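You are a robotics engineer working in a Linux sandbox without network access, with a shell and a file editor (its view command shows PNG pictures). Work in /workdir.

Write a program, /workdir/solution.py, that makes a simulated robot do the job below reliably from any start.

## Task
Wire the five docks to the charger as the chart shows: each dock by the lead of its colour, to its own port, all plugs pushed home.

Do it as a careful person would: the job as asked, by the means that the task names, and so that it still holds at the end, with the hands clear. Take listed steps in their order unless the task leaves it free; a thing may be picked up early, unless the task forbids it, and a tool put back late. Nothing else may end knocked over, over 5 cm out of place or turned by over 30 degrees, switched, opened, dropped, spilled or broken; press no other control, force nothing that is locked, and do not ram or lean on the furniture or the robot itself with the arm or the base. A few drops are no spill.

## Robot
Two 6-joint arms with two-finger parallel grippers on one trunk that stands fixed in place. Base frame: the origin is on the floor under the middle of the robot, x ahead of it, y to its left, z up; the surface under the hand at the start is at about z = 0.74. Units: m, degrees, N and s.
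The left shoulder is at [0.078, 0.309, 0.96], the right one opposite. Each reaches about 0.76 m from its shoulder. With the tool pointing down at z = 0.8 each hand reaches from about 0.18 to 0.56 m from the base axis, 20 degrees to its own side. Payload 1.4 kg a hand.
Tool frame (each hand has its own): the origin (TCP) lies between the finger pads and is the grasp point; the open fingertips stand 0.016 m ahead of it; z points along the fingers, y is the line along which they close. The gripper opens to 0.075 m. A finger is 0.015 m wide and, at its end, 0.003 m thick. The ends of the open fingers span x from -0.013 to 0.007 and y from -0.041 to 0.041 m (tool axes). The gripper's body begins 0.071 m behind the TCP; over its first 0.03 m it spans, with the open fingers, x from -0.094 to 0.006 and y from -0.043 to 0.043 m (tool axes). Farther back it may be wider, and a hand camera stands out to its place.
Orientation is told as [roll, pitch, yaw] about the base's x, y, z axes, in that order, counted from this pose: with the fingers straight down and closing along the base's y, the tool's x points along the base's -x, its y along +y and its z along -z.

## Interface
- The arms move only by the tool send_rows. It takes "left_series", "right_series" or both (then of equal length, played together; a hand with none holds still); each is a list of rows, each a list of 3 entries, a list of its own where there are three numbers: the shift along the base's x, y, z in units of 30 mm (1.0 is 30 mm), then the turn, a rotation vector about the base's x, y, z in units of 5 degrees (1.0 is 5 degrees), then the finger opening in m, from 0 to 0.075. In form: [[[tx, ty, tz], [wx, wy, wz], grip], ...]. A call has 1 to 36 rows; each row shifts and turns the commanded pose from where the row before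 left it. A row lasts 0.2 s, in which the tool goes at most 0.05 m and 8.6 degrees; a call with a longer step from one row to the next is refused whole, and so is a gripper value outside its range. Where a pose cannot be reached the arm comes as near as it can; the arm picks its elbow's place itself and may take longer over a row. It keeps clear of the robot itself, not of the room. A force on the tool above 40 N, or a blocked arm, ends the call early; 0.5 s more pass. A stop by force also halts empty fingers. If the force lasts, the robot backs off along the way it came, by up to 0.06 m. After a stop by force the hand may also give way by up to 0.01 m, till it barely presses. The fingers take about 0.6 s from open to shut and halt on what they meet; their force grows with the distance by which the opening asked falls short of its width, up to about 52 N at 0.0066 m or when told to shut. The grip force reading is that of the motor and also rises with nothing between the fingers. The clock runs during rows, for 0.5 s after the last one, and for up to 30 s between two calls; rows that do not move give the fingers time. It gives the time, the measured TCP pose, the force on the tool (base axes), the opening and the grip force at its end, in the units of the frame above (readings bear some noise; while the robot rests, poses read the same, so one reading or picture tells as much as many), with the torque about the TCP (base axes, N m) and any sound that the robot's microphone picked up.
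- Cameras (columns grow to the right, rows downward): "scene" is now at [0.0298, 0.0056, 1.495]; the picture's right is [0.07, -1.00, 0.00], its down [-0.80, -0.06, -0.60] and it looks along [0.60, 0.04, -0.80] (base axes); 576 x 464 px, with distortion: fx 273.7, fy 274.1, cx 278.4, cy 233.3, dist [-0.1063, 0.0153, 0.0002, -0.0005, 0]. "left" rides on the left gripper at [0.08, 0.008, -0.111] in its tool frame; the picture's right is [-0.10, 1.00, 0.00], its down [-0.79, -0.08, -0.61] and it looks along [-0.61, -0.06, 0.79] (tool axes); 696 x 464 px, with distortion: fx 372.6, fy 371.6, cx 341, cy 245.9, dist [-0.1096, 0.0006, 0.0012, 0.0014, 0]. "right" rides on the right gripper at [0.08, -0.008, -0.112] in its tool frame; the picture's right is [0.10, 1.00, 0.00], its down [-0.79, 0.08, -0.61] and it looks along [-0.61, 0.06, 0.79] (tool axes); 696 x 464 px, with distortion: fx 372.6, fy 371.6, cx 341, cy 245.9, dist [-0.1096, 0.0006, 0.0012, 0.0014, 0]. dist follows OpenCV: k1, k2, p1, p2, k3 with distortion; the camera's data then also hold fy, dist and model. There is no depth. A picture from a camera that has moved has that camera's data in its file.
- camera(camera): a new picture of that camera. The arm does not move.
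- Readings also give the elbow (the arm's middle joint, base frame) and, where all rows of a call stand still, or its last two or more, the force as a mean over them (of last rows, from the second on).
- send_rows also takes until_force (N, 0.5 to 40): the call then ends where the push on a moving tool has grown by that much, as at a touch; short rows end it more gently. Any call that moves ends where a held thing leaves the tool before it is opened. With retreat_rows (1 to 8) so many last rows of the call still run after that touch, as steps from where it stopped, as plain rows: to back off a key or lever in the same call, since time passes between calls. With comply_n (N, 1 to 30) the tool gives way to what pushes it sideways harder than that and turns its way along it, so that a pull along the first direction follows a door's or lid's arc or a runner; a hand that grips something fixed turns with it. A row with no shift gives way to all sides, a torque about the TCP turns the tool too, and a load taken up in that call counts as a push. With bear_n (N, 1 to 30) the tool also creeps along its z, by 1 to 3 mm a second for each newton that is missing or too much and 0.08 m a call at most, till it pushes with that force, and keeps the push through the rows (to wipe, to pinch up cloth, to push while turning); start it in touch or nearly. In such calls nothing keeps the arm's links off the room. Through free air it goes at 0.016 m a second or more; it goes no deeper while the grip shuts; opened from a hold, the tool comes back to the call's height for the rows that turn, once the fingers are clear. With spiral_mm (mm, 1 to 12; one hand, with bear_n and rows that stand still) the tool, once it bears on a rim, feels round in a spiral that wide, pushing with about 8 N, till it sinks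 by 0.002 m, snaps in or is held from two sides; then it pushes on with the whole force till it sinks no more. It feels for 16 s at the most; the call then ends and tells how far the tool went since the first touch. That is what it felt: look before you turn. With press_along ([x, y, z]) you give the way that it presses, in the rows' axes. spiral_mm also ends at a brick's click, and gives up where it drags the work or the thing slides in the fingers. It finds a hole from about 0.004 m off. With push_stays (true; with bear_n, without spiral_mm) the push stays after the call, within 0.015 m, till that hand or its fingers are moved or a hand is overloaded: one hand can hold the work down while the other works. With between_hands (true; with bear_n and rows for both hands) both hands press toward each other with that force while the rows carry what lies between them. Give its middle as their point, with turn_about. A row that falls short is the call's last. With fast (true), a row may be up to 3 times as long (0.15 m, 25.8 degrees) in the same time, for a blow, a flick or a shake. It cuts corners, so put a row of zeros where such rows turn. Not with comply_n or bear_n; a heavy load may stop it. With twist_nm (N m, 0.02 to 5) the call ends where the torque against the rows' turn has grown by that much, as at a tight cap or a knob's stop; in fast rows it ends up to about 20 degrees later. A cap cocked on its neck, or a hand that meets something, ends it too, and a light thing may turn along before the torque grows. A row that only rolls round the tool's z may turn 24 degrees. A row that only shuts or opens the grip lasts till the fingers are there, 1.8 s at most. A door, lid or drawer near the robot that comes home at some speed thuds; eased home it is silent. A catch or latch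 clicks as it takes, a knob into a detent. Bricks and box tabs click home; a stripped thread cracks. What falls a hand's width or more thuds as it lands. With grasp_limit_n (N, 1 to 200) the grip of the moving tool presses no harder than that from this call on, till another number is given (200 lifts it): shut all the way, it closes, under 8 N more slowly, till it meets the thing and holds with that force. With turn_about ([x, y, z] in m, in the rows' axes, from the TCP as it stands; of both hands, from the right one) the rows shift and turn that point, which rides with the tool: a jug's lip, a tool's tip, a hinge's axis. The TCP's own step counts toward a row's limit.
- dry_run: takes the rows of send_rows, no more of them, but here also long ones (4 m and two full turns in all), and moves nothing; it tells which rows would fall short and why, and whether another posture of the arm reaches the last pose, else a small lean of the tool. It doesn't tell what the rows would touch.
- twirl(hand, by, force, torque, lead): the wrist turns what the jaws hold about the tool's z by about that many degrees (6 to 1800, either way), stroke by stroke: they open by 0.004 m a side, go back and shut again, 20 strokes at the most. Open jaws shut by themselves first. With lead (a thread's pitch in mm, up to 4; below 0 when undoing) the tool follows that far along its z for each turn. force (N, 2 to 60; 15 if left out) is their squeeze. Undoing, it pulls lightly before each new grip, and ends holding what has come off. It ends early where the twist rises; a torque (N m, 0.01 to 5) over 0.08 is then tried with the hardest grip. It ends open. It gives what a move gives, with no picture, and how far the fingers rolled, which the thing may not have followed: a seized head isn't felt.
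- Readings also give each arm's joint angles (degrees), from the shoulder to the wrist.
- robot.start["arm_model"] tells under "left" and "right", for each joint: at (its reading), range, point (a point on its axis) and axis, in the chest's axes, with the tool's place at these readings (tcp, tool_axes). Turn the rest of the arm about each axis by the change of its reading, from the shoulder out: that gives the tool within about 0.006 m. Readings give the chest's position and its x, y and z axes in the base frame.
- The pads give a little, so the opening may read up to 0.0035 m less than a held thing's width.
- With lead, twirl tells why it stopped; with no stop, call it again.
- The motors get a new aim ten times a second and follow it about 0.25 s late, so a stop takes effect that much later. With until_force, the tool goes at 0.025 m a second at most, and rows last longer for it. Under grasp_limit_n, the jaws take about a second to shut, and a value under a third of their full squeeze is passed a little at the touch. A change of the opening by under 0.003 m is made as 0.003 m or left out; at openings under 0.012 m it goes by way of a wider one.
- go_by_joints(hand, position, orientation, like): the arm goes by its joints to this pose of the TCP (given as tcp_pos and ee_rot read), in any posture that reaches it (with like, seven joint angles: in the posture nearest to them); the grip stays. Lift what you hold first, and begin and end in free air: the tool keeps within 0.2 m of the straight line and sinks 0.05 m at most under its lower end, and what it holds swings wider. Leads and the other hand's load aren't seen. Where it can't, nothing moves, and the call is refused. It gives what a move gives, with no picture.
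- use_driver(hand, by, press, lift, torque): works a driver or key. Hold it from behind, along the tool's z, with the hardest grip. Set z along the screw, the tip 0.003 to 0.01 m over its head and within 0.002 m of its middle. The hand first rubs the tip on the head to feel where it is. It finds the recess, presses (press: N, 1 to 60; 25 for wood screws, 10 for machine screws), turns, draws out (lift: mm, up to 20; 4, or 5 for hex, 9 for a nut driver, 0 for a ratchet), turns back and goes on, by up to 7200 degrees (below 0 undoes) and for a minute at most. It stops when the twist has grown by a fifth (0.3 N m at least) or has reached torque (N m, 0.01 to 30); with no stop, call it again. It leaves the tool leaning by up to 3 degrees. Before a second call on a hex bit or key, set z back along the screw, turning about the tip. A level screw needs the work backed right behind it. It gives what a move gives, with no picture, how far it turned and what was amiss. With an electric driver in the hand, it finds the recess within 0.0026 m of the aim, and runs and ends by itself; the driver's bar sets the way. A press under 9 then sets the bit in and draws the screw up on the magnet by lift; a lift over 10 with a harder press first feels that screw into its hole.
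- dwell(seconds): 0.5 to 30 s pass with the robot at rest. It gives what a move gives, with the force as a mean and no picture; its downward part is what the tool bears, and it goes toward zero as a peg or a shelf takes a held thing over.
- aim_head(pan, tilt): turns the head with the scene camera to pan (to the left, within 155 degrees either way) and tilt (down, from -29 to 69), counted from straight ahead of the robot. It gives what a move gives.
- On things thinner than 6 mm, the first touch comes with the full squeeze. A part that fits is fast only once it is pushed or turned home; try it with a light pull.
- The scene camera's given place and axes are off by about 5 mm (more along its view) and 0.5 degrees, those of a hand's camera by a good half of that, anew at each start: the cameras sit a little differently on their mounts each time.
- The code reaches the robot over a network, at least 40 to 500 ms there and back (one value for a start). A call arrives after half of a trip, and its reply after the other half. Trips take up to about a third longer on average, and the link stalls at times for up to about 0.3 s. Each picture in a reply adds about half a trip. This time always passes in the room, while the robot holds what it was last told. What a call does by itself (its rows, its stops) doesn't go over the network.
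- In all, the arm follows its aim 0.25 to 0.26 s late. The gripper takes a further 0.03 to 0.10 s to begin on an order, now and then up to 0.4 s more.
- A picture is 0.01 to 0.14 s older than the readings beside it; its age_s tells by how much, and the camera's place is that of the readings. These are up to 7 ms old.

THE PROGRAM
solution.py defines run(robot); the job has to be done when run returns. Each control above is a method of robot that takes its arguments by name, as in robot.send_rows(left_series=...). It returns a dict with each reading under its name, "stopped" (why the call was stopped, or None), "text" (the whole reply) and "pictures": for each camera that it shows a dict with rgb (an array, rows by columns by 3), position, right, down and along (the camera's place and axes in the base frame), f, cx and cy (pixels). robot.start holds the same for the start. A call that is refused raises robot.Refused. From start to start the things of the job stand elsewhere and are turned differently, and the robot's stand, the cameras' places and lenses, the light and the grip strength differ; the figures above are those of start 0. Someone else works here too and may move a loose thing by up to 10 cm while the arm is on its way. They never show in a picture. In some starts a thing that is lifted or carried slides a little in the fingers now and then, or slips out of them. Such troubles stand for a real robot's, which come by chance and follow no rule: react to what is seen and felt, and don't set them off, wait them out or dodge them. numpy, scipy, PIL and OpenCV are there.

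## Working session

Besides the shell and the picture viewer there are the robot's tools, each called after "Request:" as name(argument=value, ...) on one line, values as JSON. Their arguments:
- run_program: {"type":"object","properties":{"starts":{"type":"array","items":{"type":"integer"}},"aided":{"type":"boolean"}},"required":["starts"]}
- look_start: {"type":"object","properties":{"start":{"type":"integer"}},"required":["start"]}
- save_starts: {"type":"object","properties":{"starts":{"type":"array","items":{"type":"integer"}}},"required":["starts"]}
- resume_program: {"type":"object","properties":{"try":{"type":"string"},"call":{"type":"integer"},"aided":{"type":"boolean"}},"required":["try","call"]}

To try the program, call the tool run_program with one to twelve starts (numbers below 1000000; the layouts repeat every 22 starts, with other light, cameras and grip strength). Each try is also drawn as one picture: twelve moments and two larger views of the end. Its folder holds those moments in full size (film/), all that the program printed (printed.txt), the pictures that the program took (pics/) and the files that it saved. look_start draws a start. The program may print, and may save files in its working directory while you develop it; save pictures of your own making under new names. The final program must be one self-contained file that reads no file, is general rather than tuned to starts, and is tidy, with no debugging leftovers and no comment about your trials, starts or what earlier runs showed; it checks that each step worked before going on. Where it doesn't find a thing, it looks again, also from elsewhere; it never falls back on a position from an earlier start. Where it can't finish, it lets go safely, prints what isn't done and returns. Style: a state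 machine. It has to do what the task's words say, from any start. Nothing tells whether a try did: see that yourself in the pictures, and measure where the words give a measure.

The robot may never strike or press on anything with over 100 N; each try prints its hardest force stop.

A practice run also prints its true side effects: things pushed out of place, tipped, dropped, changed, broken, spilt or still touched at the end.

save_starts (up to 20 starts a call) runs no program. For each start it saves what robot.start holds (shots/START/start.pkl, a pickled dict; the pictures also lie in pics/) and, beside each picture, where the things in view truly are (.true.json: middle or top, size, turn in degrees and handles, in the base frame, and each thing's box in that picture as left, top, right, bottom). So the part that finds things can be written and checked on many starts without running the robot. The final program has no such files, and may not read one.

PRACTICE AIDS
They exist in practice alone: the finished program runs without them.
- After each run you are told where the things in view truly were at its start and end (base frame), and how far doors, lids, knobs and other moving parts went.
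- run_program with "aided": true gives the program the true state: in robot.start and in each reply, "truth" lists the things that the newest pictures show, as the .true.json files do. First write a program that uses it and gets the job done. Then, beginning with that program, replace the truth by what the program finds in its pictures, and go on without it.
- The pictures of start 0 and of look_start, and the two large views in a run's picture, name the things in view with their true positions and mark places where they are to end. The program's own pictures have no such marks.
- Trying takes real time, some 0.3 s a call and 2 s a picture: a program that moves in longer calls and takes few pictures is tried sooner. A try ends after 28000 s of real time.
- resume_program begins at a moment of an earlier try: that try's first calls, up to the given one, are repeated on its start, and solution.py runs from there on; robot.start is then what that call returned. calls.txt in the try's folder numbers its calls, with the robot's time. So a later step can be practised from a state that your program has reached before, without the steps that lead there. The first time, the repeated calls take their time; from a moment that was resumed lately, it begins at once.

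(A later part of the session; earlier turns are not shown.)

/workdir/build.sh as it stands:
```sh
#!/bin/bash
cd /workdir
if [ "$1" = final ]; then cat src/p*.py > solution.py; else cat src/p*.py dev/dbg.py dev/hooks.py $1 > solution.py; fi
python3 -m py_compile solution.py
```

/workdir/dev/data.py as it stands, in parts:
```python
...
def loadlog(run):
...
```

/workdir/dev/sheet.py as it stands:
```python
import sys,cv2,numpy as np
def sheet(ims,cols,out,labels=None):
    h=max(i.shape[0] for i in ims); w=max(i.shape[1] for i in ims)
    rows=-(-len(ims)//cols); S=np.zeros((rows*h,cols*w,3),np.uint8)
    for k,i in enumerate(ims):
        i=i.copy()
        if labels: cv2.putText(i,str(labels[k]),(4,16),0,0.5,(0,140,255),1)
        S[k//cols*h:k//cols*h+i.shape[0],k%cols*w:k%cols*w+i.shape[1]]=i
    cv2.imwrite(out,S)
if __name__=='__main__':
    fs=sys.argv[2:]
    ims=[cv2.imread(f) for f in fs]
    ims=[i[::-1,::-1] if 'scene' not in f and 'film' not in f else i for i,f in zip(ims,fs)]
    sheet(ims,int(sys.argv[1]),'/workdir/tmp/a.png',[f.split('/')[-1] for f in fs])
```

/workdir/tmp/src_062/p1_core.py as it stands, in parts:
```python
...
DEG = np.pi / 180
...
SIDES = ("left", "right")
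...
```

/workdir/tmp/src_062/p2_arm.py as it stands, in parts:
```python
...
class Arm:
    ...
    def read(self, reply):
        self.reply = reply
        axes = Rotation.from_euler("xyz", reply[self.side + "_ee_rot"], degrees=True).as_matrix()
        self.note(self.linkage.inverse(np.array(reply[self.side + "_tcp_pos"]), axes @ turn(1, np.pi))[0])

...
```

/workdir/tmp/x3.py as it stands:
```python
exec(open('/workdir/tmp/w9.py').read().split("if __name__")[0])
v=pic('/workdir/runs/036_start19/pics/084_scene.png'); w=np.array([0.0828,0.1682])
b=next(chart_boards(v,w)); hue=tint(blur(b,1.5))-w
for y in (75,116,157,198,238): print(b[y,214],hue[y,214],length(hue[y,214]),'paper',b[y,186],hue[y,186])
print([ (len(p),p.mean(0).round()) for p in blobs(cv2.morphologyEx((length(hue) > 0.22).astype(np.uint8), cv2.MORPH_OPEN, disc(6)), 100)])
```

View /workdir/tmp/a.png

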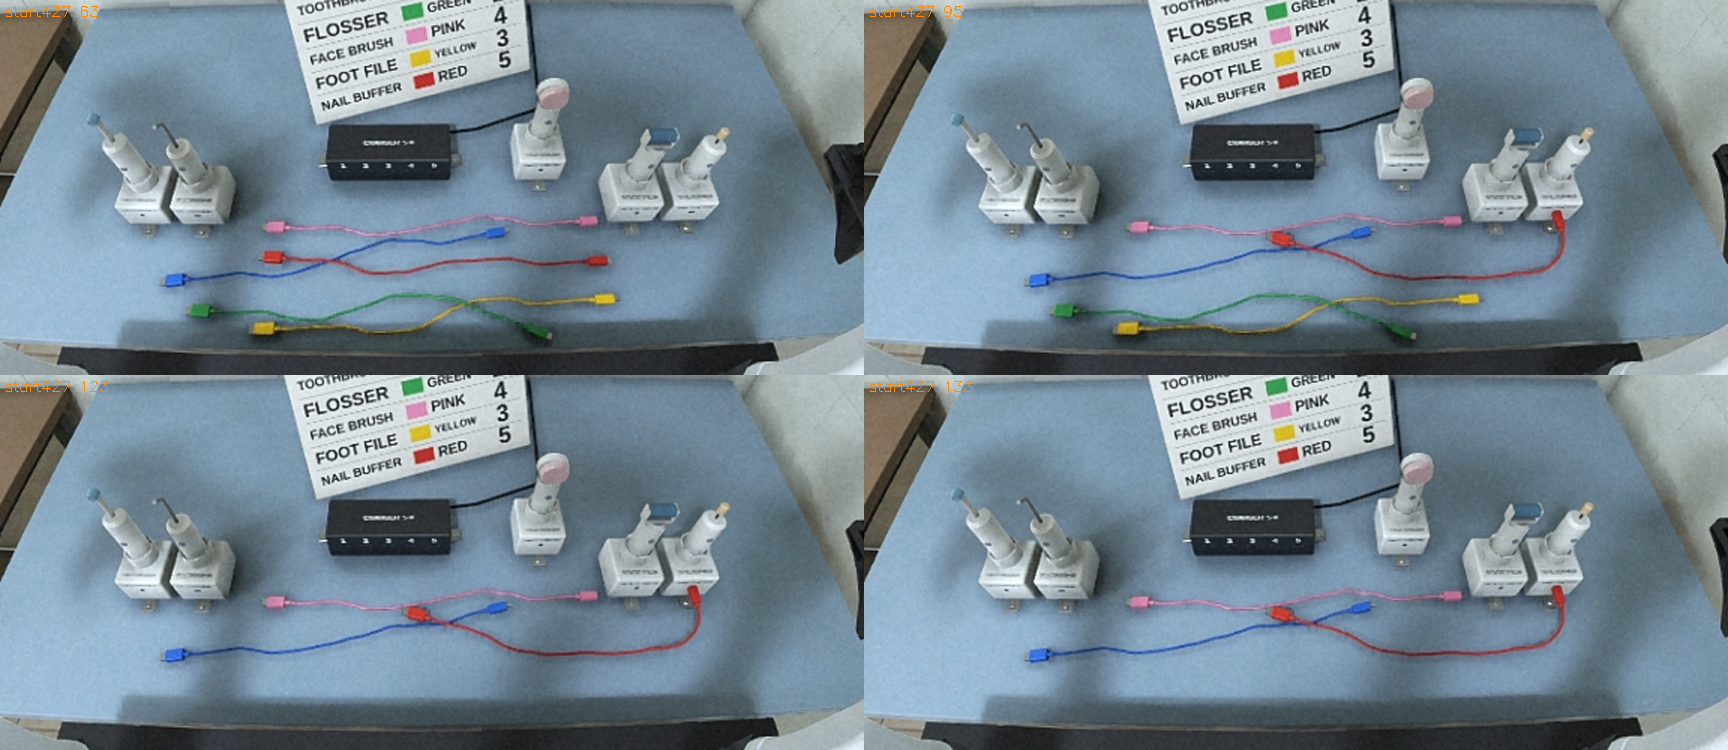

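```bash
cd /workdir && cat dev/hooks.py | head -90; cat dev/resume.py dev/x3.py dev/mkcase.py; python3 - <<'E'
exec(open('/workdir/dev/data.py').read())
D=loadlog('067_start427')
rs=[r for r in D['log'] if 95<r['n']<126 and r['what']!='head']
sheet([r['view'].rgb for r in rs],3,'tmp/a.png',['%s %d'%(r['what'],r['n']) for r in rs])
for s in SIDES: print(s,D['models'][s][:6]/DEG,D['models'][s][6:9])
E
```

```text
import time, traceback
LOG=[]
S0=np.c_[np.array([[.485,.38],[.485,.29],[.565,-.25],[.485,-.39],[.485,-.48]]+[[.565,.067-.036*k] for k in range(5)]),[.774]*10]
def nm(end): return end.name.split()[1][0].upper()+end.kind[0]
def TR(w,end):
    return w.robot.truth.get(f"{end.name.split()[1]} {end.kind} plug")
def cmp(w,end,p):
    t=TR(w,end); s='at %s yaw %.0f w %.1f'%(p.centre.round(3)[:2],p.yaw/DEG,p.width*1e3)
    if not t: return s
    d=(p.centre-np.array(t['centre']))@turn(2,p.yaw)*1e3
    return s+' |err %s yaw %.0f ttilt %d'%(d.round(0),wrap(p.yaw-(t['yaw']+90)*DEG)/DEG,t['tilt']-90)+(' h%.0f'%(np.ptp(t['foot_top_z'])*1e3) if np.ptp(t['foot_top_z'])>0.0125 else '')
def slim(v):
    u=copy.copy(v); u.arm=getattr(getattr(v,'arm',None),'side','head'); u.rgb=cv2.imencode('.png',v.rgb)[1]; return u.__dict__
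_fit=fit_plug
def fit_plug(*a,**k):
    p,e=_fit(*a,**k); fit_plug.err=e; fit_plug.plug=p; fit_plug.guess=a[2]; fit_plug.view=a[0]; return p,e
_fs=face_shift
def face_shift(*a):
    r=_fs(*a); face_shift.r=r; return r
_cs=chart_scores
def chart_scores(*a):
    r=_cs(*a)
    m,g=zip(*map(best_match,r)); say('    chart',''.join(str(k) for x in m for k in x)=='012430123410324',np.round(g,2))
    return r
class Dev(Wiring):
    def run(self):
        self.t0=time.time()
        for name in 'find_layout measure_sockets read_chart choose locate search plan grasp set_aside tug carry align push release recover finish inspect reseat'.split():
            setattr(self,name,self.logged(name,getattr(self,name)))
        try: Wiring.run(self)
        except Exception: say(traceback.format_exc()); raise
        finally:
            keep=dict(log=LOG,friction={a.side:a.friction.__dict__ for a in self.arms},models={a.side:a.model for a in self.arms},start={k:v for k,v in self.robot.start.items()})
            if self.ends:
                keep['eyes']={getattr(k,'side',k):e.__dict__ for k,e in self.eyes.items()}
                keep['sockets']=[dict(point=s.point,face=s.face,in_dock=s.in_dock) for s in self.survey.sockets]
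            pickle.dump(keep,open('log.pkl','wb'))
            say('END calls',self.robot.n,'sim %.0f'%self.robot.clock,'real %.0f'%(time.time()-self.t0),'cpu %.0f'%time.process_time(),'setbacks',self.setbacks,'seated',sum(e.seated for e in self.ends))
    def rec(self,what,view,end=None,**k):
        e=end or self.end
        LOG.append(dict(what=what,view=slim(view),n=self.robot.n,**(dict(lead=e.lead,kind=e.kind,truth=TR(self,e),socket=e.socket.point) if e else {}),
                        **{a:(b.__dict__.copy() if isinstance(b,Plug) else b) for a,b in k.items()}))
    def head_view(self,n):
        v=Wiring.head_view(self,n)
        if self.ends: self.rec('head',self.survey.place_head(v),boxes=self.fixed(),all=dict(self.robot.truth))
        return v
    def logged(self,name,f):
        def g():
            say('--',name,'#%d'%self.robot.n,'t=%.0f'%self.robot.clock,nm(self.end) if self.end else '')
            if self.robot.clock>getattr(self,'LIMIT',3000) and name=='choose': say('TIME LIMIT'); return None
            fit_plug.view=None
            try: r=f()
            except (Setback,self.robot.Refused) as t:
                say('!! SETBACK',t); raise
            except Exception:
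                say('!! ERROR',traceback.format_exc()); raise
            finally:
                if name in('grasp','reseat') and fit_plug.view:
                    say('    low %.2f'%fit_plug.err,cmp(self,self.end,fit_plug.plug),'width',self.grip.arm.width)
                    self.rec('low',fit_plug.view,guess=fit_plug.guess,plug=fit_plug.plug)
            e=self.end
            if name=='measure_sockets':
                P=np.array([s.point for s in self.survey.sockets]); c=P[7]-S0[7]; self.S=S0+np.r_[np.round(c[:2]/.05)*.05,0]
                say('socket err %.1f'%(abs(P-self.S).max()*1e3),[len(s.sightings) for s in self.survey.sockets])
            if name=='locate' and r.__name__=='plan': say('   ',cmp(self,e,e.plug),*[k.upper() for k,v in self.around.__dict__.items() if v])
            if name=='plan' and r.__name__=='grasp':
                g=self.grip; say('    grip',g.arm.side,round(g.pitch/DEG),'flip'*g.flipped,'roll%d'%(g.roll/DEG) if g.roll else '',*(['stage',self.stage.centre[:2],round(self.stage.yaw/DEG)] if self.stage else []),'tow'*int(self.towing),'tip%d'%self.tip_sense if self.stage and self.tip_sense else '')
            return r
        g.__name__=name
        return g
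    def spot(self,view,near,reach):
        r=Wiring.spot(self,view,near,reach); self.rec('top',view,near=near,reach=reach,**(dict(plug=self.end.plug) if r else {}))
        if not r: say('    notseen near',near[:2].round(2),'true',(TR(self,self.end) or {}).get('centre'))
        return r
    def see_hold(self):
        g=self.hold.plug(self.grip.arm.pose); fit_plug.view=None
        try: return Wiring.see_hold(self)
        finally:
            if fit_plug.view:
                p=self.hold.plug(fit_plug.view.tool); t=TR(self,self.end)
                self.rec('hold',fit_plug.view,guess=g,plug=p)
                say('    hold #%d %.2f'%(self.robot.n,fit_plug.err),(self.hold.rear*1e3).round(1),'lp %.0f'%(self.hold.pitch/DEG),'tilt %.0f'%(p.tilt/DEG),'true',t and t['tilt']-90)
    def descend(self,arm,tcp,axes):
        n=self.robot.n
        try: return Wiring.descend(self,arm,tcp,axes)
        finally: say('    land',((arm.pose[0]-tcp)*1e3).round(1),'fixed'*(self.robot.n-n>2))
    def feel(self,*a):
        v,g,p,er=fit_plug.view,fit_plug.guess,fit_plug.plug,fit_plug.err
        r=Wiring.feel(self,*a); fit_plug.view,fit_plug.guess,fit_plug.plug,fit_plug.err=v,g,p,er

def restore(robot,run,n):
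    """a Wiring as it stood at call n of a run"""
    D=pickle.load(open(f'/workdir/runs/{run}/log.pkl','rb')); now=robot.start
    R=Rec(robot); R.start=D['start']; R.n=n; w=Dev(R)
    for a in w.arms:
        a.model=D['models'][a.side]; a.read(now); a.slack=np.zeros(6); a.command=a.q.copy(); a.adrift=True
        a.grip=0.0 if a.width<0.02 else a.width
        if 'friction' in D: a.friction.__dict__.update(D['friction'][a.side])
    w.eyes={}
    for k,e in D['eyes'].items():
        eye=Eye.__new__(Eye); eye.__dict__.update(e); w.eyes[{a.side:a for a in w.arms}.get(k,k)]=eye
    w.survey=s=Survey.__new__(Survey); s.sockets=[]
    for d in D['sockets']:
        k=Socket(d['point'],d['in_dock']); k.face=d['face']; m=k.face[58:63,k.face.shape[1]//2:].mean(0); k.round=k.in_dock and m[9:12].mean()<m[:3].mean()/2; s.sockets.append(k)
    s.docks,s.ports=s.sockets[:5],s.sockets[5:]
    h=[r for r in D['log'] if r['what']=='head'][0]['view']; s.mount=np.r_[spin_between(np.eye(3),np.eye(3))+Rotation.from_matrix(h['told'][1].T@h['axes']).as_rotvec(),(h['origin']-h['told'][0])@h['told'][1]]
    feet=np.array([k.point for k in s.sockets])-EZ*(SOCKET_HEIGHT-TABLE)
    w.fixtures=fixture_boxes(s.feet); w.planner=Planner(w.arms,w.fixtures)
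    P=np.array([k.point for k in s.sockets]); c=P[7]-S0[7]; w.S=S0+np.r_[np.round(c[:2]/.05)*.05,0]
    for dock,(name,port) in enumerate(zip('blue green pink yellow red'.split(),(1,0,3,2,4))):
        lead=dock if 'colours' in D['eyes']['head'] else list(PALETTE).index(name)
        f=End(lead,'flat',s.ports[port],f"the {name} lead's charger plug"); m=End(lead,'small',s.docks[dock],f"the {name} lead's dock plug")
        f.other,m.other=m,f; w.ends+=[f,m]
    w.by={nm(e):e for e in w.ends}; w.D=D
    return w
def in_hand(w,name,n):
    r=min((r for r in w.D['log'] if r['what']=='hold'),key=lambda r:abs(r['n']-n)); arm={a.side:a for a in w.arms}[r['view']['arm']]
    p=Plug.__new__(Plug); p.__dict__.update(r['plug']); w.end=w.by[name]; w.end.other.seated=True
    tcp,axes=r['view']['tool']; w.hold=Hold(p,(tcp,axes)); w.hold.pitch=w.hold.first_pitch=np.arccos(-(axes.T@p.axes[:,2])[2])
    w.grip=Grip(arm,PUSH_PITCH); w.rounds=0; w.taken=(arm,tcp,axes); return arm

def run(robot):
    RUN,N,NAME,SEAT=CASE
    w=restore(robot,RUN,N); w.t0=time.time()
    for a in w.arms: a.settle()
    for k in SEAT: w.by[k].seated=True
    w.head_pose=None; w.LIMIT=9999
    for name in 'choose locate search plan grasp set_aside tug carry align push release recover finish inspect reseat'.split():
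        setattr(w,name,w.logged(name,getattr(w,name)))
    state=w.choose; e=w.by[NAME]
    while state and not e.seated and e.tries<14:
        try: state=state()
        except w.troubles: state=w.recover
    pickle.dump(dict(log=LOG,models={a.side:a.model for a in w.arms},start=w.D['start'],eyes=w.D['eyes']),open('log.pkl','wb'))
# mkcase.py RUN N NAME : writes dev/case.py with the ends released before call N
import sys,re
run,n,name=sys.argv[1],int(sys.argv[2]),sys.argv[3]
seat=set()
for l in open(f'/workdir/runs/{run}/say.txt'):
    m=re.match(r'-- (\w+) #(\d+) t=\d+ (\w\w)',l)
    if m and int(m[2])>n: break
    if m and m[1]=='release': seat.add(m[3])
    if m and m[1] in('grasp','locate'): seat.discard(m[3])
open('/workdir/dev/case.py','w').write(f"CASE={run!r},{n},{name!r},{sorted(seat)}\n"); print(sorted(seat))
left [-0.5579 -0.2821 -0.3477  0.6542 -1.3212 -2.2534] [0.004  0.0014 0.0017]
right [ 0.5306 -0.1302 -0.3073 -0.2708  1.074   0.4056] [ 0.0003 -0.0005  0.0022]
```

View /workdir/tmp/a.png

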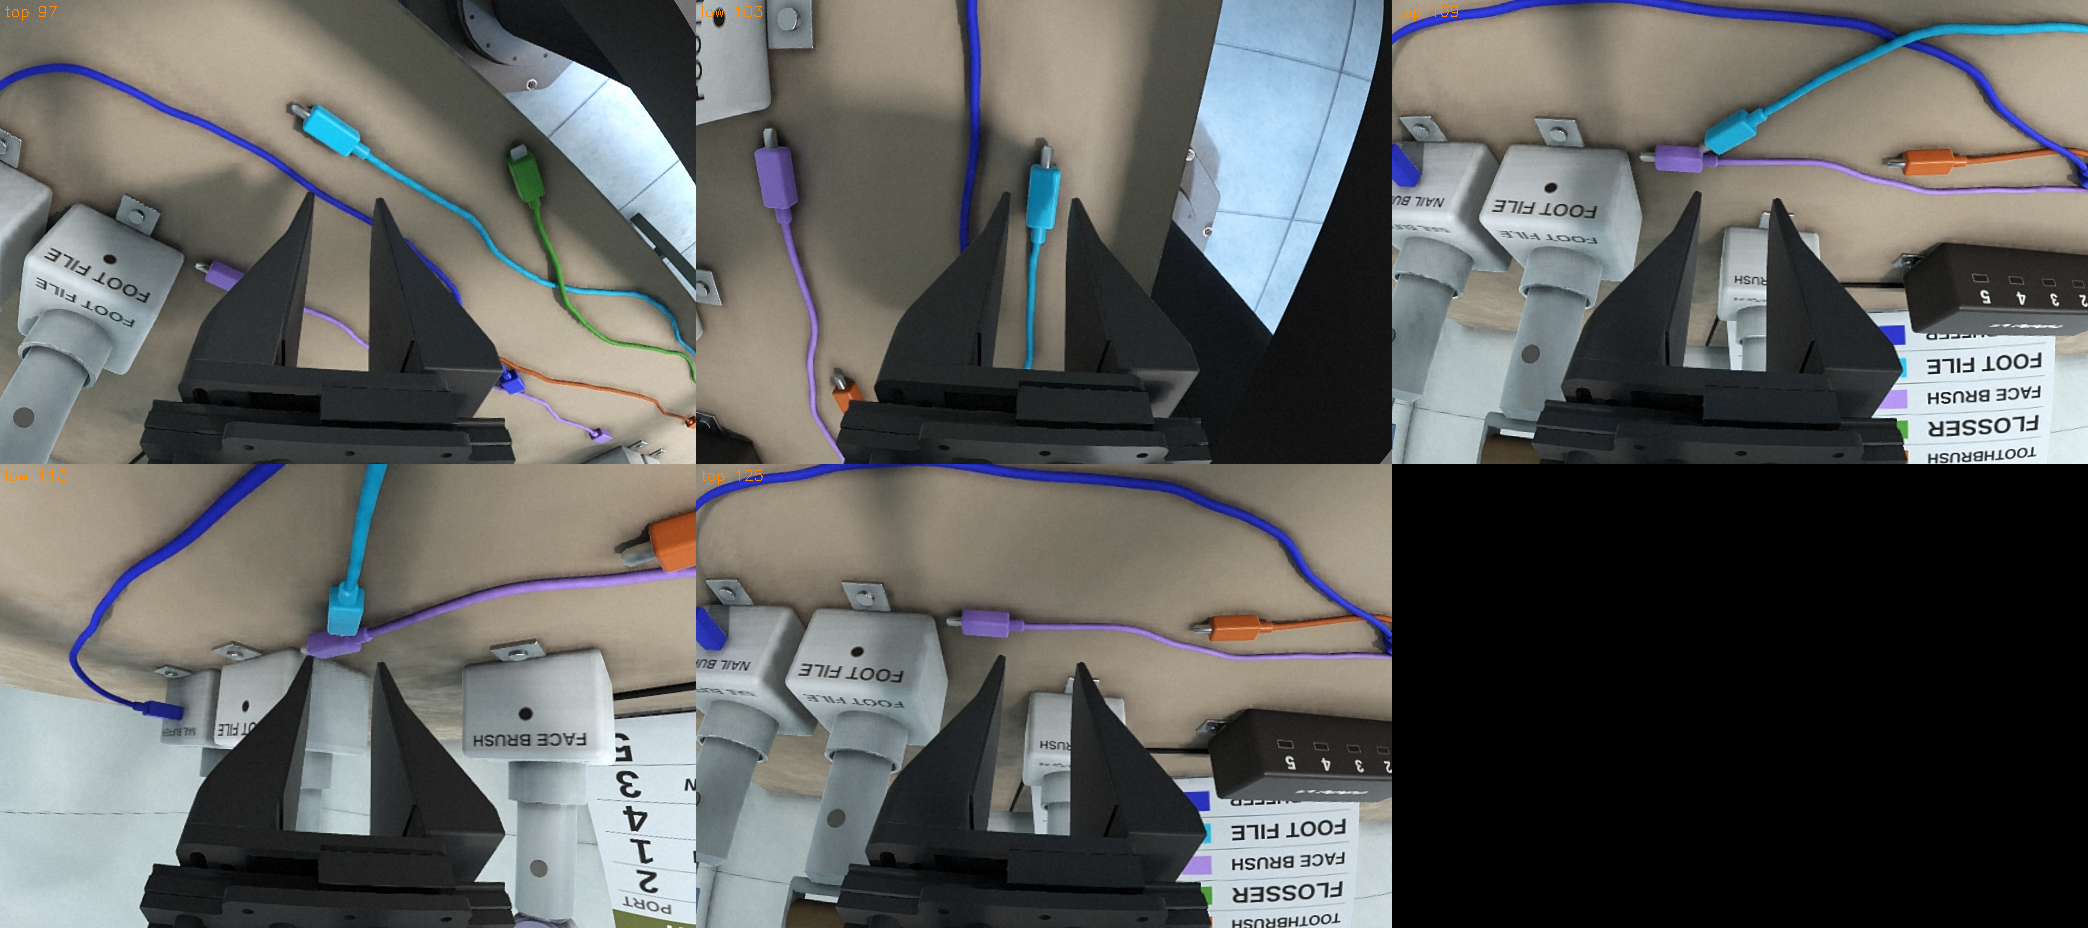

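```bash
cd /workdir && cat > dev/peek.py <<'E'

def run(robot):
    s=robot.start
    for k in ('right_tcp_pos','right_ee_rot','right_width','right_joint angles','right_contact_force','left_tcp_pos','heard','stopped'): print(k,s.get(k))
    r=robot.camera(camera='scene'); robot.camera(camera='right')
    robot.dwell(seconds=3); r=robot.camera(camera='scene')
E
./build.sh dev/peek.py
```

```text
(no output)
```

Request:
resume_program(try="067_start427", call=115, aided=true)

```text
start 427: the program ran to its end; ended at 256 s after 4 calls; force stops 0; side effects: charge yellow lead b is still touched; picture: runs/068_start427/film.png
truly, at the start (base frame, m): blue lead middle [0.33, 0.121, 0.742]; blue flat plug middle [0.291, 0.364, 0.745], turned 8.0 degrees; blue small plug middle [0.369, -0.121, 0.745], turned -171.0 degrees; green lead middle [0.251, 0.069, 0.743]; green flat plug middle [0.246, 0.314, 0.745], turned -1.0 degrees; green small plug middle [0.218, -0.166, 0.745], turned 157.0 degrees; pink lead middle [0.383, -0.025, 0.742]; pink flat plug middle [0.379, 0.221, 0.745], turned 1.0 degrees; pink small plug middle [0.386, -0.271, 0.745], turned -179.0 degrees; yellow lead middle [0.243, -0.028, 0.742]; yellow flat plug middle [0.222, 0.215, 0.745], turned 4.0 degrees; yellow small plug middle [0.261, -0.272, 0.745], turned -180.0 degrees; red lead middle [0.319, -0.027, 0.743]; red flat plug middle [0.329, 0.219, 0.746], turned -4.0 degrees; red small plug middle [0.319, -0.272, 0.745], turned -179.0 degrees; cordless face brush middle [0.513, -0.2, 0.865], turned -90.0 degrees
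truly, at the end (base frame, m): blue lead middle [0.322, 0.119, 0.742]; blue flat plug middle [0.291, 0.364, 0.745], turned 8.0 degrees; blue small plug middle [0.369, -0.124, 0.745], turned -167.0 degrees; green lead middle [0.249, 0.069, 0.743]; green flat plug middle [0.246, 0.314, 0.745], turned -1.0 degrees; green small plug middle [0.217, -0.168, 0.745], turned 161.0 degrees; pink lead middle [0.384, -0.025, 0.742]; pink flat plug middle [0.379, 0.221, 0.745], turned 1.0 degrees; pink small plug middle [0.386, -0.271, 0.745], turned -179.0 degrees; yellow lead middle [0.258, -0.026, 0.752]; yellow flat plug middle [0.222, 0.214, 0.745], turned 3.0 degrees; yellow small plug middle [0.36, -0.242, 0.786], turned -136.0 degrees; red lead middle [0.31, -0.236, 0.748]; red flat plug middle [0.359, 0.001, 0.746], turned -19.0 degrees; red small plug middle [0.37, -0.43, 0.774], turned -91.0 degrees; cordless foot file middle [0.433, -0.34, 0.86], turned -90.0 degrees
right_tcp_pos [0.3529, -0.237, 0.7951]
right_ee_rot [-0.3, -41.8, -45.6]
right_width 0.0121
right_joint angles [26.5, 14.9, 0.0, 139.6, 10.5, 129.5, 66.8]
right_contact_force [-0.3, 0.7, -4.2]
left_tcp_pos [0.2188, 0.5078, 1.0002]
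heard None
stopped None
```

Request:
resume_program(try="067_start427", call=116, aided=true)

```text
start 427: the program ran to its end; ended at 259 s after 4 calls; force stops 1, the hardest at 60 N; side effects: charge yellow lead b is still touched; picture: runs/069_start427/film.png
truly, at the start (base frame, m): blue lead middle [0.33, 0.121, 0.742]; blue flat plug middle [0.291, 0.364, 0.745], turned 8.0 degrees; blue small plug middle [0.369, -0.121, 0.745], turned -171.0 degrees; green lead middle [0.251, 0.069, 0.743]; green flat plug middle [0.246, 0.314, 0.745], turned -1.0 degrees; green small plug middle [0.218, -0.166, 0.745], turned 157.0 degrees; pink lead middle [0.383, -0.025, 0.742]; pink flat plug middle [0.379, 0.221, 0.745], turned 1.0 degrees; pink small plug middle [0.386, -0.271, 0.745], turned -179.0 degrees; yellow lead middle [0.243, -0.028, 0.742]; yellow flat plug middle [0.222, 0.215, 0.745], turned 4.0 degrees; yellow small plug middle [0.261, -0.272, 0.745], turned -180.0 degrees; red lead middle [0.319, -0.027, 0.743]; red flat plug middle [0.329, 0.219, 0.746], turned -4.0 degrees; red small plug middle [0.319, -0.272, 0.745], turned -179.0 degrees; cordless face brush middle [0.513, -0.2, 0.865], turned -90.0 degrees
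truly, at the end (base frame, m): blue lead middle [0.322, 0.119, 0.742]; blue flat plug middle [0.291, 0.364, 0.745], turned 8.0 degrees; blue small plug middle [0.369, -0.124, 0.745], turned -167.0 degrees; green lead middle [0.244, 0.068, 0.743]; green flat plug middle [0.246, 0.314, 0.745], turned -1.0 degrees; green small plug middle [0.215, -0.173, 0.745], turned 168.0 degrees; pink lead middle [0.384, -0.025, 0.742]; pink flat plug middle [0.379, 0.221, 0.745], turned 1.0 degrees; pink small plug middle [0.386, -0.271, 0.745], turned -179.0 degrees; yellow lead middle [0.243, -0.159, 0.76]; yellow flat plug middle [0.239, 0.083, 0.745], turned 8.0 degrees; yellow small plug middle [0.319, -0.34, 0.803], turned -92.0 degrees; red lead middle [0.31, -0.236, 0.748]; red flat plug middle [0.359, 0.001, 0.746], turned -19.0 degrees; red small plug middle [0.37, -0.43, 0.774], turned -91.0 degrees; cordless foot file middle [0.433, -0.34, 0.86], turned -90.0 degrees
right_tcp_pos [0.3126, -0.3391, 0.815]
right_ee_rot [1.7, -35.1, -2.5]
right_width 0.0121
right_joint angles [-12.1, -8.0, 0.0, 158.7, -5.1, 82.8, -7.9]
right_contact_force [4.9, 0.0, -1.3]
left_tcp_pos [0.219, 0.5078, 1.0002]
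heard None
stopped stopped in row 12 (right hand): the force on the tool passed its limit at 60 N (the readings are from after the stop) (hand on the robot's body); the commanded pose is now the measured one
```

Request:
resume_program(try="067_start427", call=118, aided=true)

```text
start 427: the program ran to its end; ended at 263 s after 4 calls; force stops 1, the hardest at 60 N; side effects: charge green lead a on the floor; charge green lead b on the floor; charge yellow lead b is still touched; charge green lead a does not stay where it was left; picture: runs/070_start427/film.png
truly, at the start (base frame, m): blue lead middle [0.33, 0.121, 0.742]; blue flat plug middle [0.291, 0.364, 0.745], turned 8.0 degrees; blue small plug middle [0.369, -0.121, 0.745], turned -171.0 degrees; green lead middle [0.251, 0.069, 0.743]; green flat plug middle [0.246, 0.314, 0.745], turned -1.0 degrees; green small plug middle [0.218, -0.166, 0.745], turned 157.0 degrees; pink lead middle [0.383, -0.025, 0.742]; pink flat plug middle [0.379, 0.221, 0.745], turned 1.0 degrees; pink small plug middle [0.386, -0.271, 0.745], turned -179.0 degrees; yellow lead middle [0.243, -0.028, 0.742]; yellow flat plug middle [0.222, 0.215, 0.745], turned 4.0 degrees; yellow small plug middle [0.261, -0.272, 0.745], turned -180.0 degrees; red lead middle [0.319, -0.027, 0.743]; red flat plug middle [0.329, 0.219, 0.746], turned -4.0 degrees; red small plug middle [0.319, -0.272, 0.745], turned -179.0 degrees; cordless face brush middle [0.513, -0.2, 0.865], turned -90.0 degrees
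truly, at the end (base frame, m): blue lead middle [0.322, 0.119, 0.742]; blue flat plug middle [0.291, 0.364, 0.745], turned 8.0 degrees; blue small plug middle [0.369, -0.124, 0.745], turned -167.0 degrees; green lead middle [0.109, 0.367, 0.026]; green flat plug middle [-0.032, 0.217, 0.039], turned 108.0 degrees; pink lead middle [0.384, -0.025, 0.742]; pink flat plug middle [0.379, 0.221, 0.745], turned 1.0 degrees; pink small plug middle [0.386, -0.271, 0.745], turned -179.0 degrees; yellow lead middle [0.211, -0.174, 0.665]; yellow flat plug middle [0.18, -0.117, 0.446], turned 72.0 degrees; yellow small plug middle [0.36, -0.242, 0.785], turned -136.0 degrees; red lead middle [0.31, -0.236, 0.748]; red flat plug middle [0.359, 0.001, 0.746], turned -19.0 degrees; red small plug middle [0.37, -0.43, 0.774], turned -91.0 degrees; cordless foot file middle [0.433, -0.34, 0.86], turned -90.0 degrees; cordless face brush middle [0.513, -0.2, 0.865], turned -90.0 degrees
right_tcp_pos [0.3534, -0.2351, 0.7944]
right_ee_rot [-0.3, -42.0, -45.5]
right_width 0.0121
right_joint angles [26.9, 15.3, 0.0, 139.4, 10.4, 129.7, 67.0]
right_contact_force [-3.6, -5.0, 2.0]
left_tcp_pos [0.219, 0.5078, 1.0002]
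heard None
stopped None
```

```bash
cd /workdir && python3 - <<'E'
exec(open('/workdir/dev/data.py').read())
ims=[];lab=[]
for r in ('068','069','070'):
    fs=sorted(glob.glob(f'runs/{r}_start427/pics/*_scene.png')); print(fs)
    for f in (fs[-2],fs[-1]):
        ims.append(cv2.resize(cv2.imread(f)[200:420],None,fx=1.5,fy=1.5,interpolation=cv2.INTER_CUBIC)); lab.append(f[5:])
sheet(ims,2,'tmp/a.png',lab)
E
```

```text
['runs/068_start427/pics/145_scene.png', 'runs/068_start427/pics/148_scene.png']
['runs/069_start427/pics/146_scene.png', 'runs/069_start427/pics/149_scene.png']
['runs/070_start427/pics/148_scene.png', 'runs/070_start427/pics/151_scene.png']
```

View /workdir/tmp/a.png

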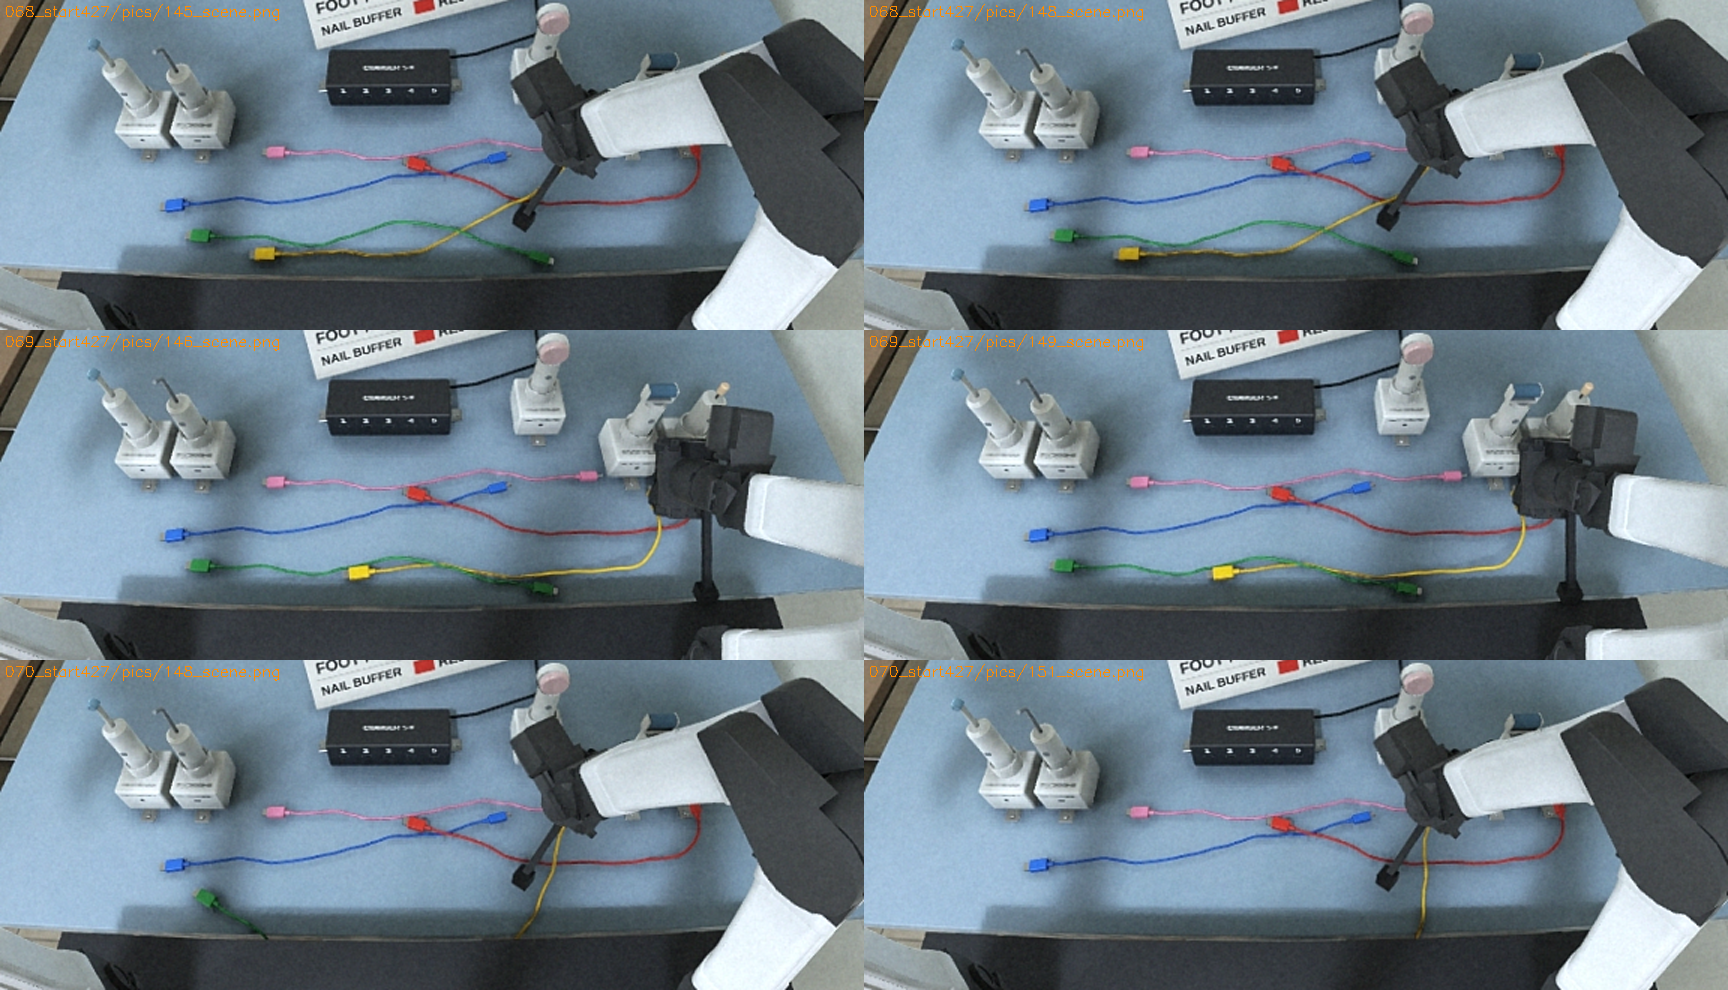

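```bash
cd /workdir && python3 dev/brief.py 067_start464 | cut -c1-330
```

```text
 socket err 2.6 [7, 7, 7, 7, 6, 4, 5, 5, 5, 4] chart True [1.05 0.88 0.26]
Rs #57 at [0.412 -0.136] yaw -90 w 12.1 grip right -12 flip stage [0.42 -0.24] -45 low 0.01 0.012
Rs #69 at [0.423 -0.242] yaw -45 w 11.8 grip right 43 low 0.04 0.012 align#79 [-0.4 2] [0 0.2] push *snap STOP r12 r the arm was blocked
Ys #93 at [0.372 -0.067] yaw -89 w 12.5 PINNED
Ps #95 at [0.516 -0.142] yaw -96 w 12.6 grip left 28 roll18 stage [0.42 -0.12] -30 land [2 -2.8 0.7] fixed low 0.14 0.0118
Ps #109 at [0.41 -0.139] yaw -65 w 12.4 ttilt -8 h17 grip right 43 land [-0.6 -1.2 3.3] fixed low 0.21 0.0123 align#121 [0.5 -0.3] push *snap
Ys #133 at [0.372 -0.067] yaw -88 w 12.6 grip right 0 flip stage [0.405 -0.09] -30 low 0.01 0.0122
Ys #145 at [0.408 -0.104] yaw -40 w 11.3 PINNED
Gf #147 at [0.32 0.391] yaw 91 w 16.0 grip left 15 stage [0.375 0.69] 75 tow low 0.01 0.0161
Ys #162 at [0.41 -0.108] yaw -74 w 12.1 FLANKED PINNED
Bf #164 at [0.542 0.302] yaw 85 w 15.5 grip left 43 stage [0.42 0.66] 45 tow !! SETBACK something is in the fingers' way at Bf low 0.05 0.0289 recover#172
Bf #175 at [0.541 0.302] yaw 85 w 15.4 grip left 38 stage [0.42 0.66] 45 tow low 0.02 0.016
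Ys #189 at [0.41 -0.108] yaw -74 w 12.1 FLANKED PINNED
Rf #191 at [0.415 0.109] yaw 92 w 16.0 grip right 43 low 0.03 0.0161 align#201 [-1.8 1.9] [1.3 0.1] [-0.1 0.2] push *snap
Ys #217 at [0.41 -0.109] yaw -75 w 12.1 grip right 0 stage [0.405 -0.15] -30 low 0.10 0.0122
Ys #229 at [0.406 -0.151] yaw -38 w 11.4 grip right 43 land [1.8 0.4 0.4] fixed low 0.13 0.012 align#240 [0.3 -0.3] push *snap
Yf #250 at [0.35 0.163] yaw 81 w 16.6 grip left 0 stage [0.39 0.15] 30 low 0.01 0.0161
Yf #262 at [0.386 0.15] yaw 61 w 16.8 grip left 43 low 0.06 0.016 align#272 [-0.1 0.8] push *snap
Pf #282 at [0.484 0.245] yaw 118 w 16.4 FLANKED PINNED
Pf #284 at [0.484 0.244] yaw 119 w 16.4 FLANKED PINNED grip left 0 flip stage [0.495 0.27] 60 low 0.03 0.016
Pf #296 at [0.494 0.276] yaw 66 w 16.8 FLANKED PINNED
Pf #298 at [0.494 0.276] yaw 66 w 16.7 FLANKED PINNED grip left 0 stage [0.42 0.27] 45 low 0.01 0.016
Pf #310 at [0.419 0.27] yaw 51 w 12.7 PINNED
Pf #312 at [0.418 0.27] yaw 50 w 12.7 PINNED grip left 15 stage [0.42 0.21] 15 tip-1 low 0.03 0.0161
Pf #324 notseen near [0.42 0.21] true [0.4, 0.233, 0.75] notseen near [0.42 0.21] true [0.4, 0.233, 0.75] search#328 notseen near [0.43 -0.4] true [0.4, 0.233, 0.75] notseen near [0.43 -0.2] true [0.4, 0.233, 0.75] notseen near [0.43 0] true [0.4, 0.233, 0.75]
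Pf #338 notseen near [0.4 0.22] true [0.4, 0.233, 0.75] at [0.389 0.217] yaw 47 w 12.8 ttilt -5 h21 COVERED FLANKED PINNED
Pf #342 notseen near [0.39 0.22] true [0.4, 0.233, 0.75] at [0.388 0.216] yaw -122 w 11.8 ttilt -5 h21 COVERED FLANKED PINNED tug#346 piece [0.358 0.145] left 0 to [0.345 0.06]
Pf #358 notseen near [0.37 0.16] true [0.371, 0.157, 0.748] notseen near [0.37 0.16] true [0.371, 0.157, 0.748] notseen near [0.37 0.16] true [0.371, 0.157, 0.748] at [0.379 0.156] yaw 65 w 17.6 h17 COVERED FLANKED PINNED
Pf #367 notseen near [0.38 0.16] true [0.371, 0.157, 0.748] at [0.374 0.157] yaw 68 w 15.5 h17 COVERED FLANKED PINNED tug#372 piece [0.347 0.088] left 0 to [0.375 0] land [1.6 -0.5 2.7] fixed
Bf #385 at [0.399 0.503] yaw 87 w 15.5 grip left 15 stage [0.42 0.66] 45 tow low 0.01 0.0158
Pf #399 notseen near [0.4 0.23] true [0.4, 0.233, 0.749] notseen near [0.4 0.23] true [0.4, 0.233, 0.749] search#403 notseen near [0.43 -0.4] true [0.4, 0.233, 0.749] notseen near [0.43 -0.2] true [0.4, 0.233, 0.749] notseen near [0.43 0] true [0.4, 0.233, 0.749] notseen near [0.43 0.2] true [0.4, 0.233, 0.749] notseen near [0.4
Pf #430 at [0.375 0.155] yaw 63 w 14.4 h17 COVERED FLANKED PINNED
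Pf #432 notseen near [0.38 0.15] true [0.373, 0.156, 0.749] notseen near [0.38 0.15] true [0.373, 0.156, 0.749] at [0.378 0.155] yaw 62 w 17.2 h17 COVERED FLANKED tug#439 piece [0.336 0.07] right 0 to [0.375 -0.03] land [-1.7 1.6 2.6] fixed
Bf #454 at [0.395 0.494] yaw 87 w 15.4 grip left 15 stage [0.42 0.66] 45 tow low 0.01 0.0161
Pf #468 at [0.391 0.234] yaw 69 w 17.1 COVERED FLANKED
Pf #470 at [0.391 0.234] yaw 69 w 17.1 COVERED FLANKED tug#472 piece [0.37 0.163] left 0 to [0.39 0.06] land [1.3 -0.4 1.8] fixed
Pf #485 at [0.401 0.137] yaw 67 w 17.1 COVERED FLANKED
Pf #487 at [0.4 0.137] yaw 66 w 17.2 COVERED FLANKED tug#489 piece [0.372 0.073] left 0 to [0.345 0]
Bf #501 at [0.41 0.514] yaw 88 w 15.5 grip left 0 stage [0.405 0.63] 45 tow low 0.01 0.0161
Pf #515 at [0.369 0.183] yaw 42 w 13.8 COVERED FLANKED PINNED
Pf #517 at [0.369 0.183] yaw 42 w 13.4 COVERED FLANKED PINNED tug#519 piece [0.327 0.126] left 0 to [0.36 0.03] land [-0.2 0.1 2.4] fixed
Pf #532 at [0.369 0.1] yaw 81 w 17.0 COVERED FLANKED
Pf #534 at [0.369 0.099] yaw 82 w 16.9 COVERED FLANKED tug#536 piece [0.353 0.031] right 0 to [0.375 -0.06] land [-2.9 2.3 2.1] fixed
Pf #550 at [0.382 0.01] yaw 67 w 17.3 COVERED FLANKED
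Pf #552 at [0.382 0.009] yaw 67 w 17.2 COVERED FLANKED tug#554 piece [0.351 -0.058] right 0 to [0.375 -0.15]
Pf #567 at [0.363 -0.078] yaw 86 w 14.0 h17 FLANKED grip left 0 flip stage [0.42 0.15] 45 tip-1 !! SETBACK something is in the fingers' way at Pf low 0.05 0.0289 recover#575
Pf #578 at [0.362 -0.078] yaw 86 w 13.8 h17 FLANKED tug#580 piece [0.362 -0.145] right 0 to [0.345 -0.24]
Pf #592 at [0.305 -0.183] yaw 117 w 16.1 grip left 15 flip stage [0.375 0.12] 45 tip-1 land [-1.3 1.8 3.2] fixed low 0.03 0.0161
Pf #606 notseen near [0.37 0.12] true [0.388, 0.119, 0.753] at [0.395 0.118] yaw 59 w 15.0 ttilt 3 h20 FLANKED grip left 43 !! SETBACK Pf does not lie where it was seen low 0.06 0.0291 recover#613
Bs #616 at [0.383 -0.106] yaw -85 w 12.3 grip left 43 low 0.05 0.012 align#626 [-5.2 -1] [0.6 -0.7] push *snap
Bf #641 at [0.373 0.396] yaw 62 w 16.1 FLANKED grip left 0 stage [0.345 0.54] 75 low 0.01 0.0161
Bf #653 at [0.344 0.538] yaw 68 w 16.1 grip left 43 land [-2.2 -0.3 -0.1] fixed low 0.04 0.016 align#665 [2.7 -1.2] [0.2 0.8] push *snap
Gs #678 at [0.366 0.219] yaw -75 w 12.0 grip left 43 low 0.05 0.012 align#688 [0.4 1.9] [0.1 -0.2] push *snap
Gf #701 at [0.374 0.701] yaw 41 w 16.4 grip left 43 low 0.03 0.016 align#712 [1.7 3.7] [0.2 0.4] push *snap
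Pf #725 notseen near [0.38 0.12] true [0.386, 0.123, 0.748] notseen near [0.38 0.12] true [0.386, 0.123, 0.748] notseen near [0.38 0.12] true [0.386, 0.123, 0.748] notseen near [0.38 0.12] true [0.386, 0.123, 0.748] search#734 tug#734 piece [0.337 0.044] right 0 to [0.345 -0.06] land [-1.8 0.7 2.7] fixed
Pf #749 notseen near [0.37 0.02] true [0.368, 0.028, 0.748] notseen near [0.37 0.02] true [0.368, 0.028, 0.748] notseen near [0.37 0.02] true [0.368, 0.028, 0.748] notseen near [0.37 0.02] true [0.368, 0.028, 0.748] search#758 notseen near [0.43 -0.4] true [0.368, 0.028, 0.748] notseen near [0.43 -0.2] true [0.368, 0.028, 0.748]
Pf #785 notseen near [0.36 -0.06] true [0.359, -0.06, 0.748] notseen near [0.36 -0.06] true [0.359, -0.06, 0.748] notseen near [0.36 -0.06] true [0.359, -0.06, 0.748] notseen near [0.36 -0.06] true [0.359, -0.06, 0.748] search#794 notseen near [0.43 -0.4] true [0.359, -0.06, 0.748]
Pf #799 notseen near [0.36 -0.06] true [0.359, -0.06, 0.748] notseen near [0.36 -0.06] true [0.359, -0.06, 0.748] at [0.361 -0.062] yaw 75 w 13.9 h17 grip left 0 flip stage [0.42 0.06] 30 tip-1 land [-3.6 0.7 0.5] fixed ROLL on its side 90 low 0.04 0.0101
Pf #817 notseen near [0.42 0.06] true [0.43, 0.064, 0.748] notseen near [0.42 0.06] true [0.43, 0.064, 0.748] notseen near [0.42 0.06] true [0.43, 0.064, 0.748] notseen near [0.42 0.06] true [0.43, 0.064, 0.748] search#826 notseen near [0.43 -0.4] true [0.43, 0.064, 0.748] notseen near [0.43 -0.2] true [0.43, 0.064, 0.748]
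Pf #833 notseen near [0.43 0.06] true [0.43, 0.064, 0.748] notseen near [0.43 0.06] true [0.43, 0.064, 0.748] notseen near [0.43 0.06] true [0.43, 0.064, 0.748] notseen near [0.43 0.06] true [0.43, 0.064, 0.748] search#842 tug#842 piece [0.394 0.041] right 0 to [0.39 -0.06]
Pf #856 notseen near [0.4 -0.03] true [0.404, -0.023, 0.748] notseen near [0.4 -0.03] true [0.404, -0.023, 0.748] notseen near [0.4 -0.03] true [0.404, -0.023, 0.748] notseen near [0.4 -0.03] true [0.404, -0.023, 0.748] search#865 notseen near [0.43 -0.4] true [0.404, -0.023, 0.748] notseen near [0.43 -0.2] true [0.404, -0.023, 
Pf #891 at [0.355 -0.107] yaw 98 w 16.8 grip right 28 stage [0.435 0.12] 30 low 0.27 0.0161
Pf #903 notseen near [0.43 0.12] true [0.448, 0.111, 0.748] notseen near [0.43 0.12] true [0.448, 0.111, 0.748] notseen near [0.43 0.12] true [0.448, 0.111, 0.748] notseen near [0.43 0.12] true [0.448, 0.111, 0.748] search#913 notseen near [0.43 -0.4] true [0.448, 0.111, 0.748] notseen near [0.43 -0.2] true [0.448, 0.111, 0.748]
Pf #939 notseen near [0.39 0.05] true [0.398, 0.056, 0.748] notseen near [0.39 0.05] true [0.398, 0.056, 0.748] notseen near [0.39 0.05] true [0.398, 0.056, 0.748] notseen near [0.39 0.05] true [0.398, 0.056, 0.748] search#948 notseen near [0.43 -0.4] true [0.398, 0.056, 0.748] notseen near [0.43 -0.2] true [0.398, 0.056, 0.748]
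Pf #974 notseen near [0.36 -0.03] true [0.367, -0.019, 0.748] notseen near [0.36 -0.03] true [0.367, -0.019, 0.748] notseen near [0.36 -0.03] true [0.367, -0.019, 0.748] notseen near [0.36 -0.03] true [0.367, -0.019, 0.748] search#983 notseen near [0.43 -0.4] true [0.367, -0.019, 0.748] notseen near [0.43 -0.2] true [0.367, -0.0
Pf #1010 at [0.338 -0.102] yaw 101 w 16.8 grip right 0 flip stage [0.345 -0.09] -90 low 0.03 0.0161
Pf #1022 notseen near [0.34 -0.09] true [0.318, -0.038, 0.749] notseen near [0.34 -0.09] true [0.318, -0.038, 0.749] notseen near [0.34 -0.09] true [0.318, -0.038, 0.749] notseen near [0.34 -0.09] true [0.318, -0.038, 0.749] search#1032 notseen near [0.43 -0.4] true [0.318, -0.038, 0.749] notseen near [0.43 -0.2] true [0.318, -0
```

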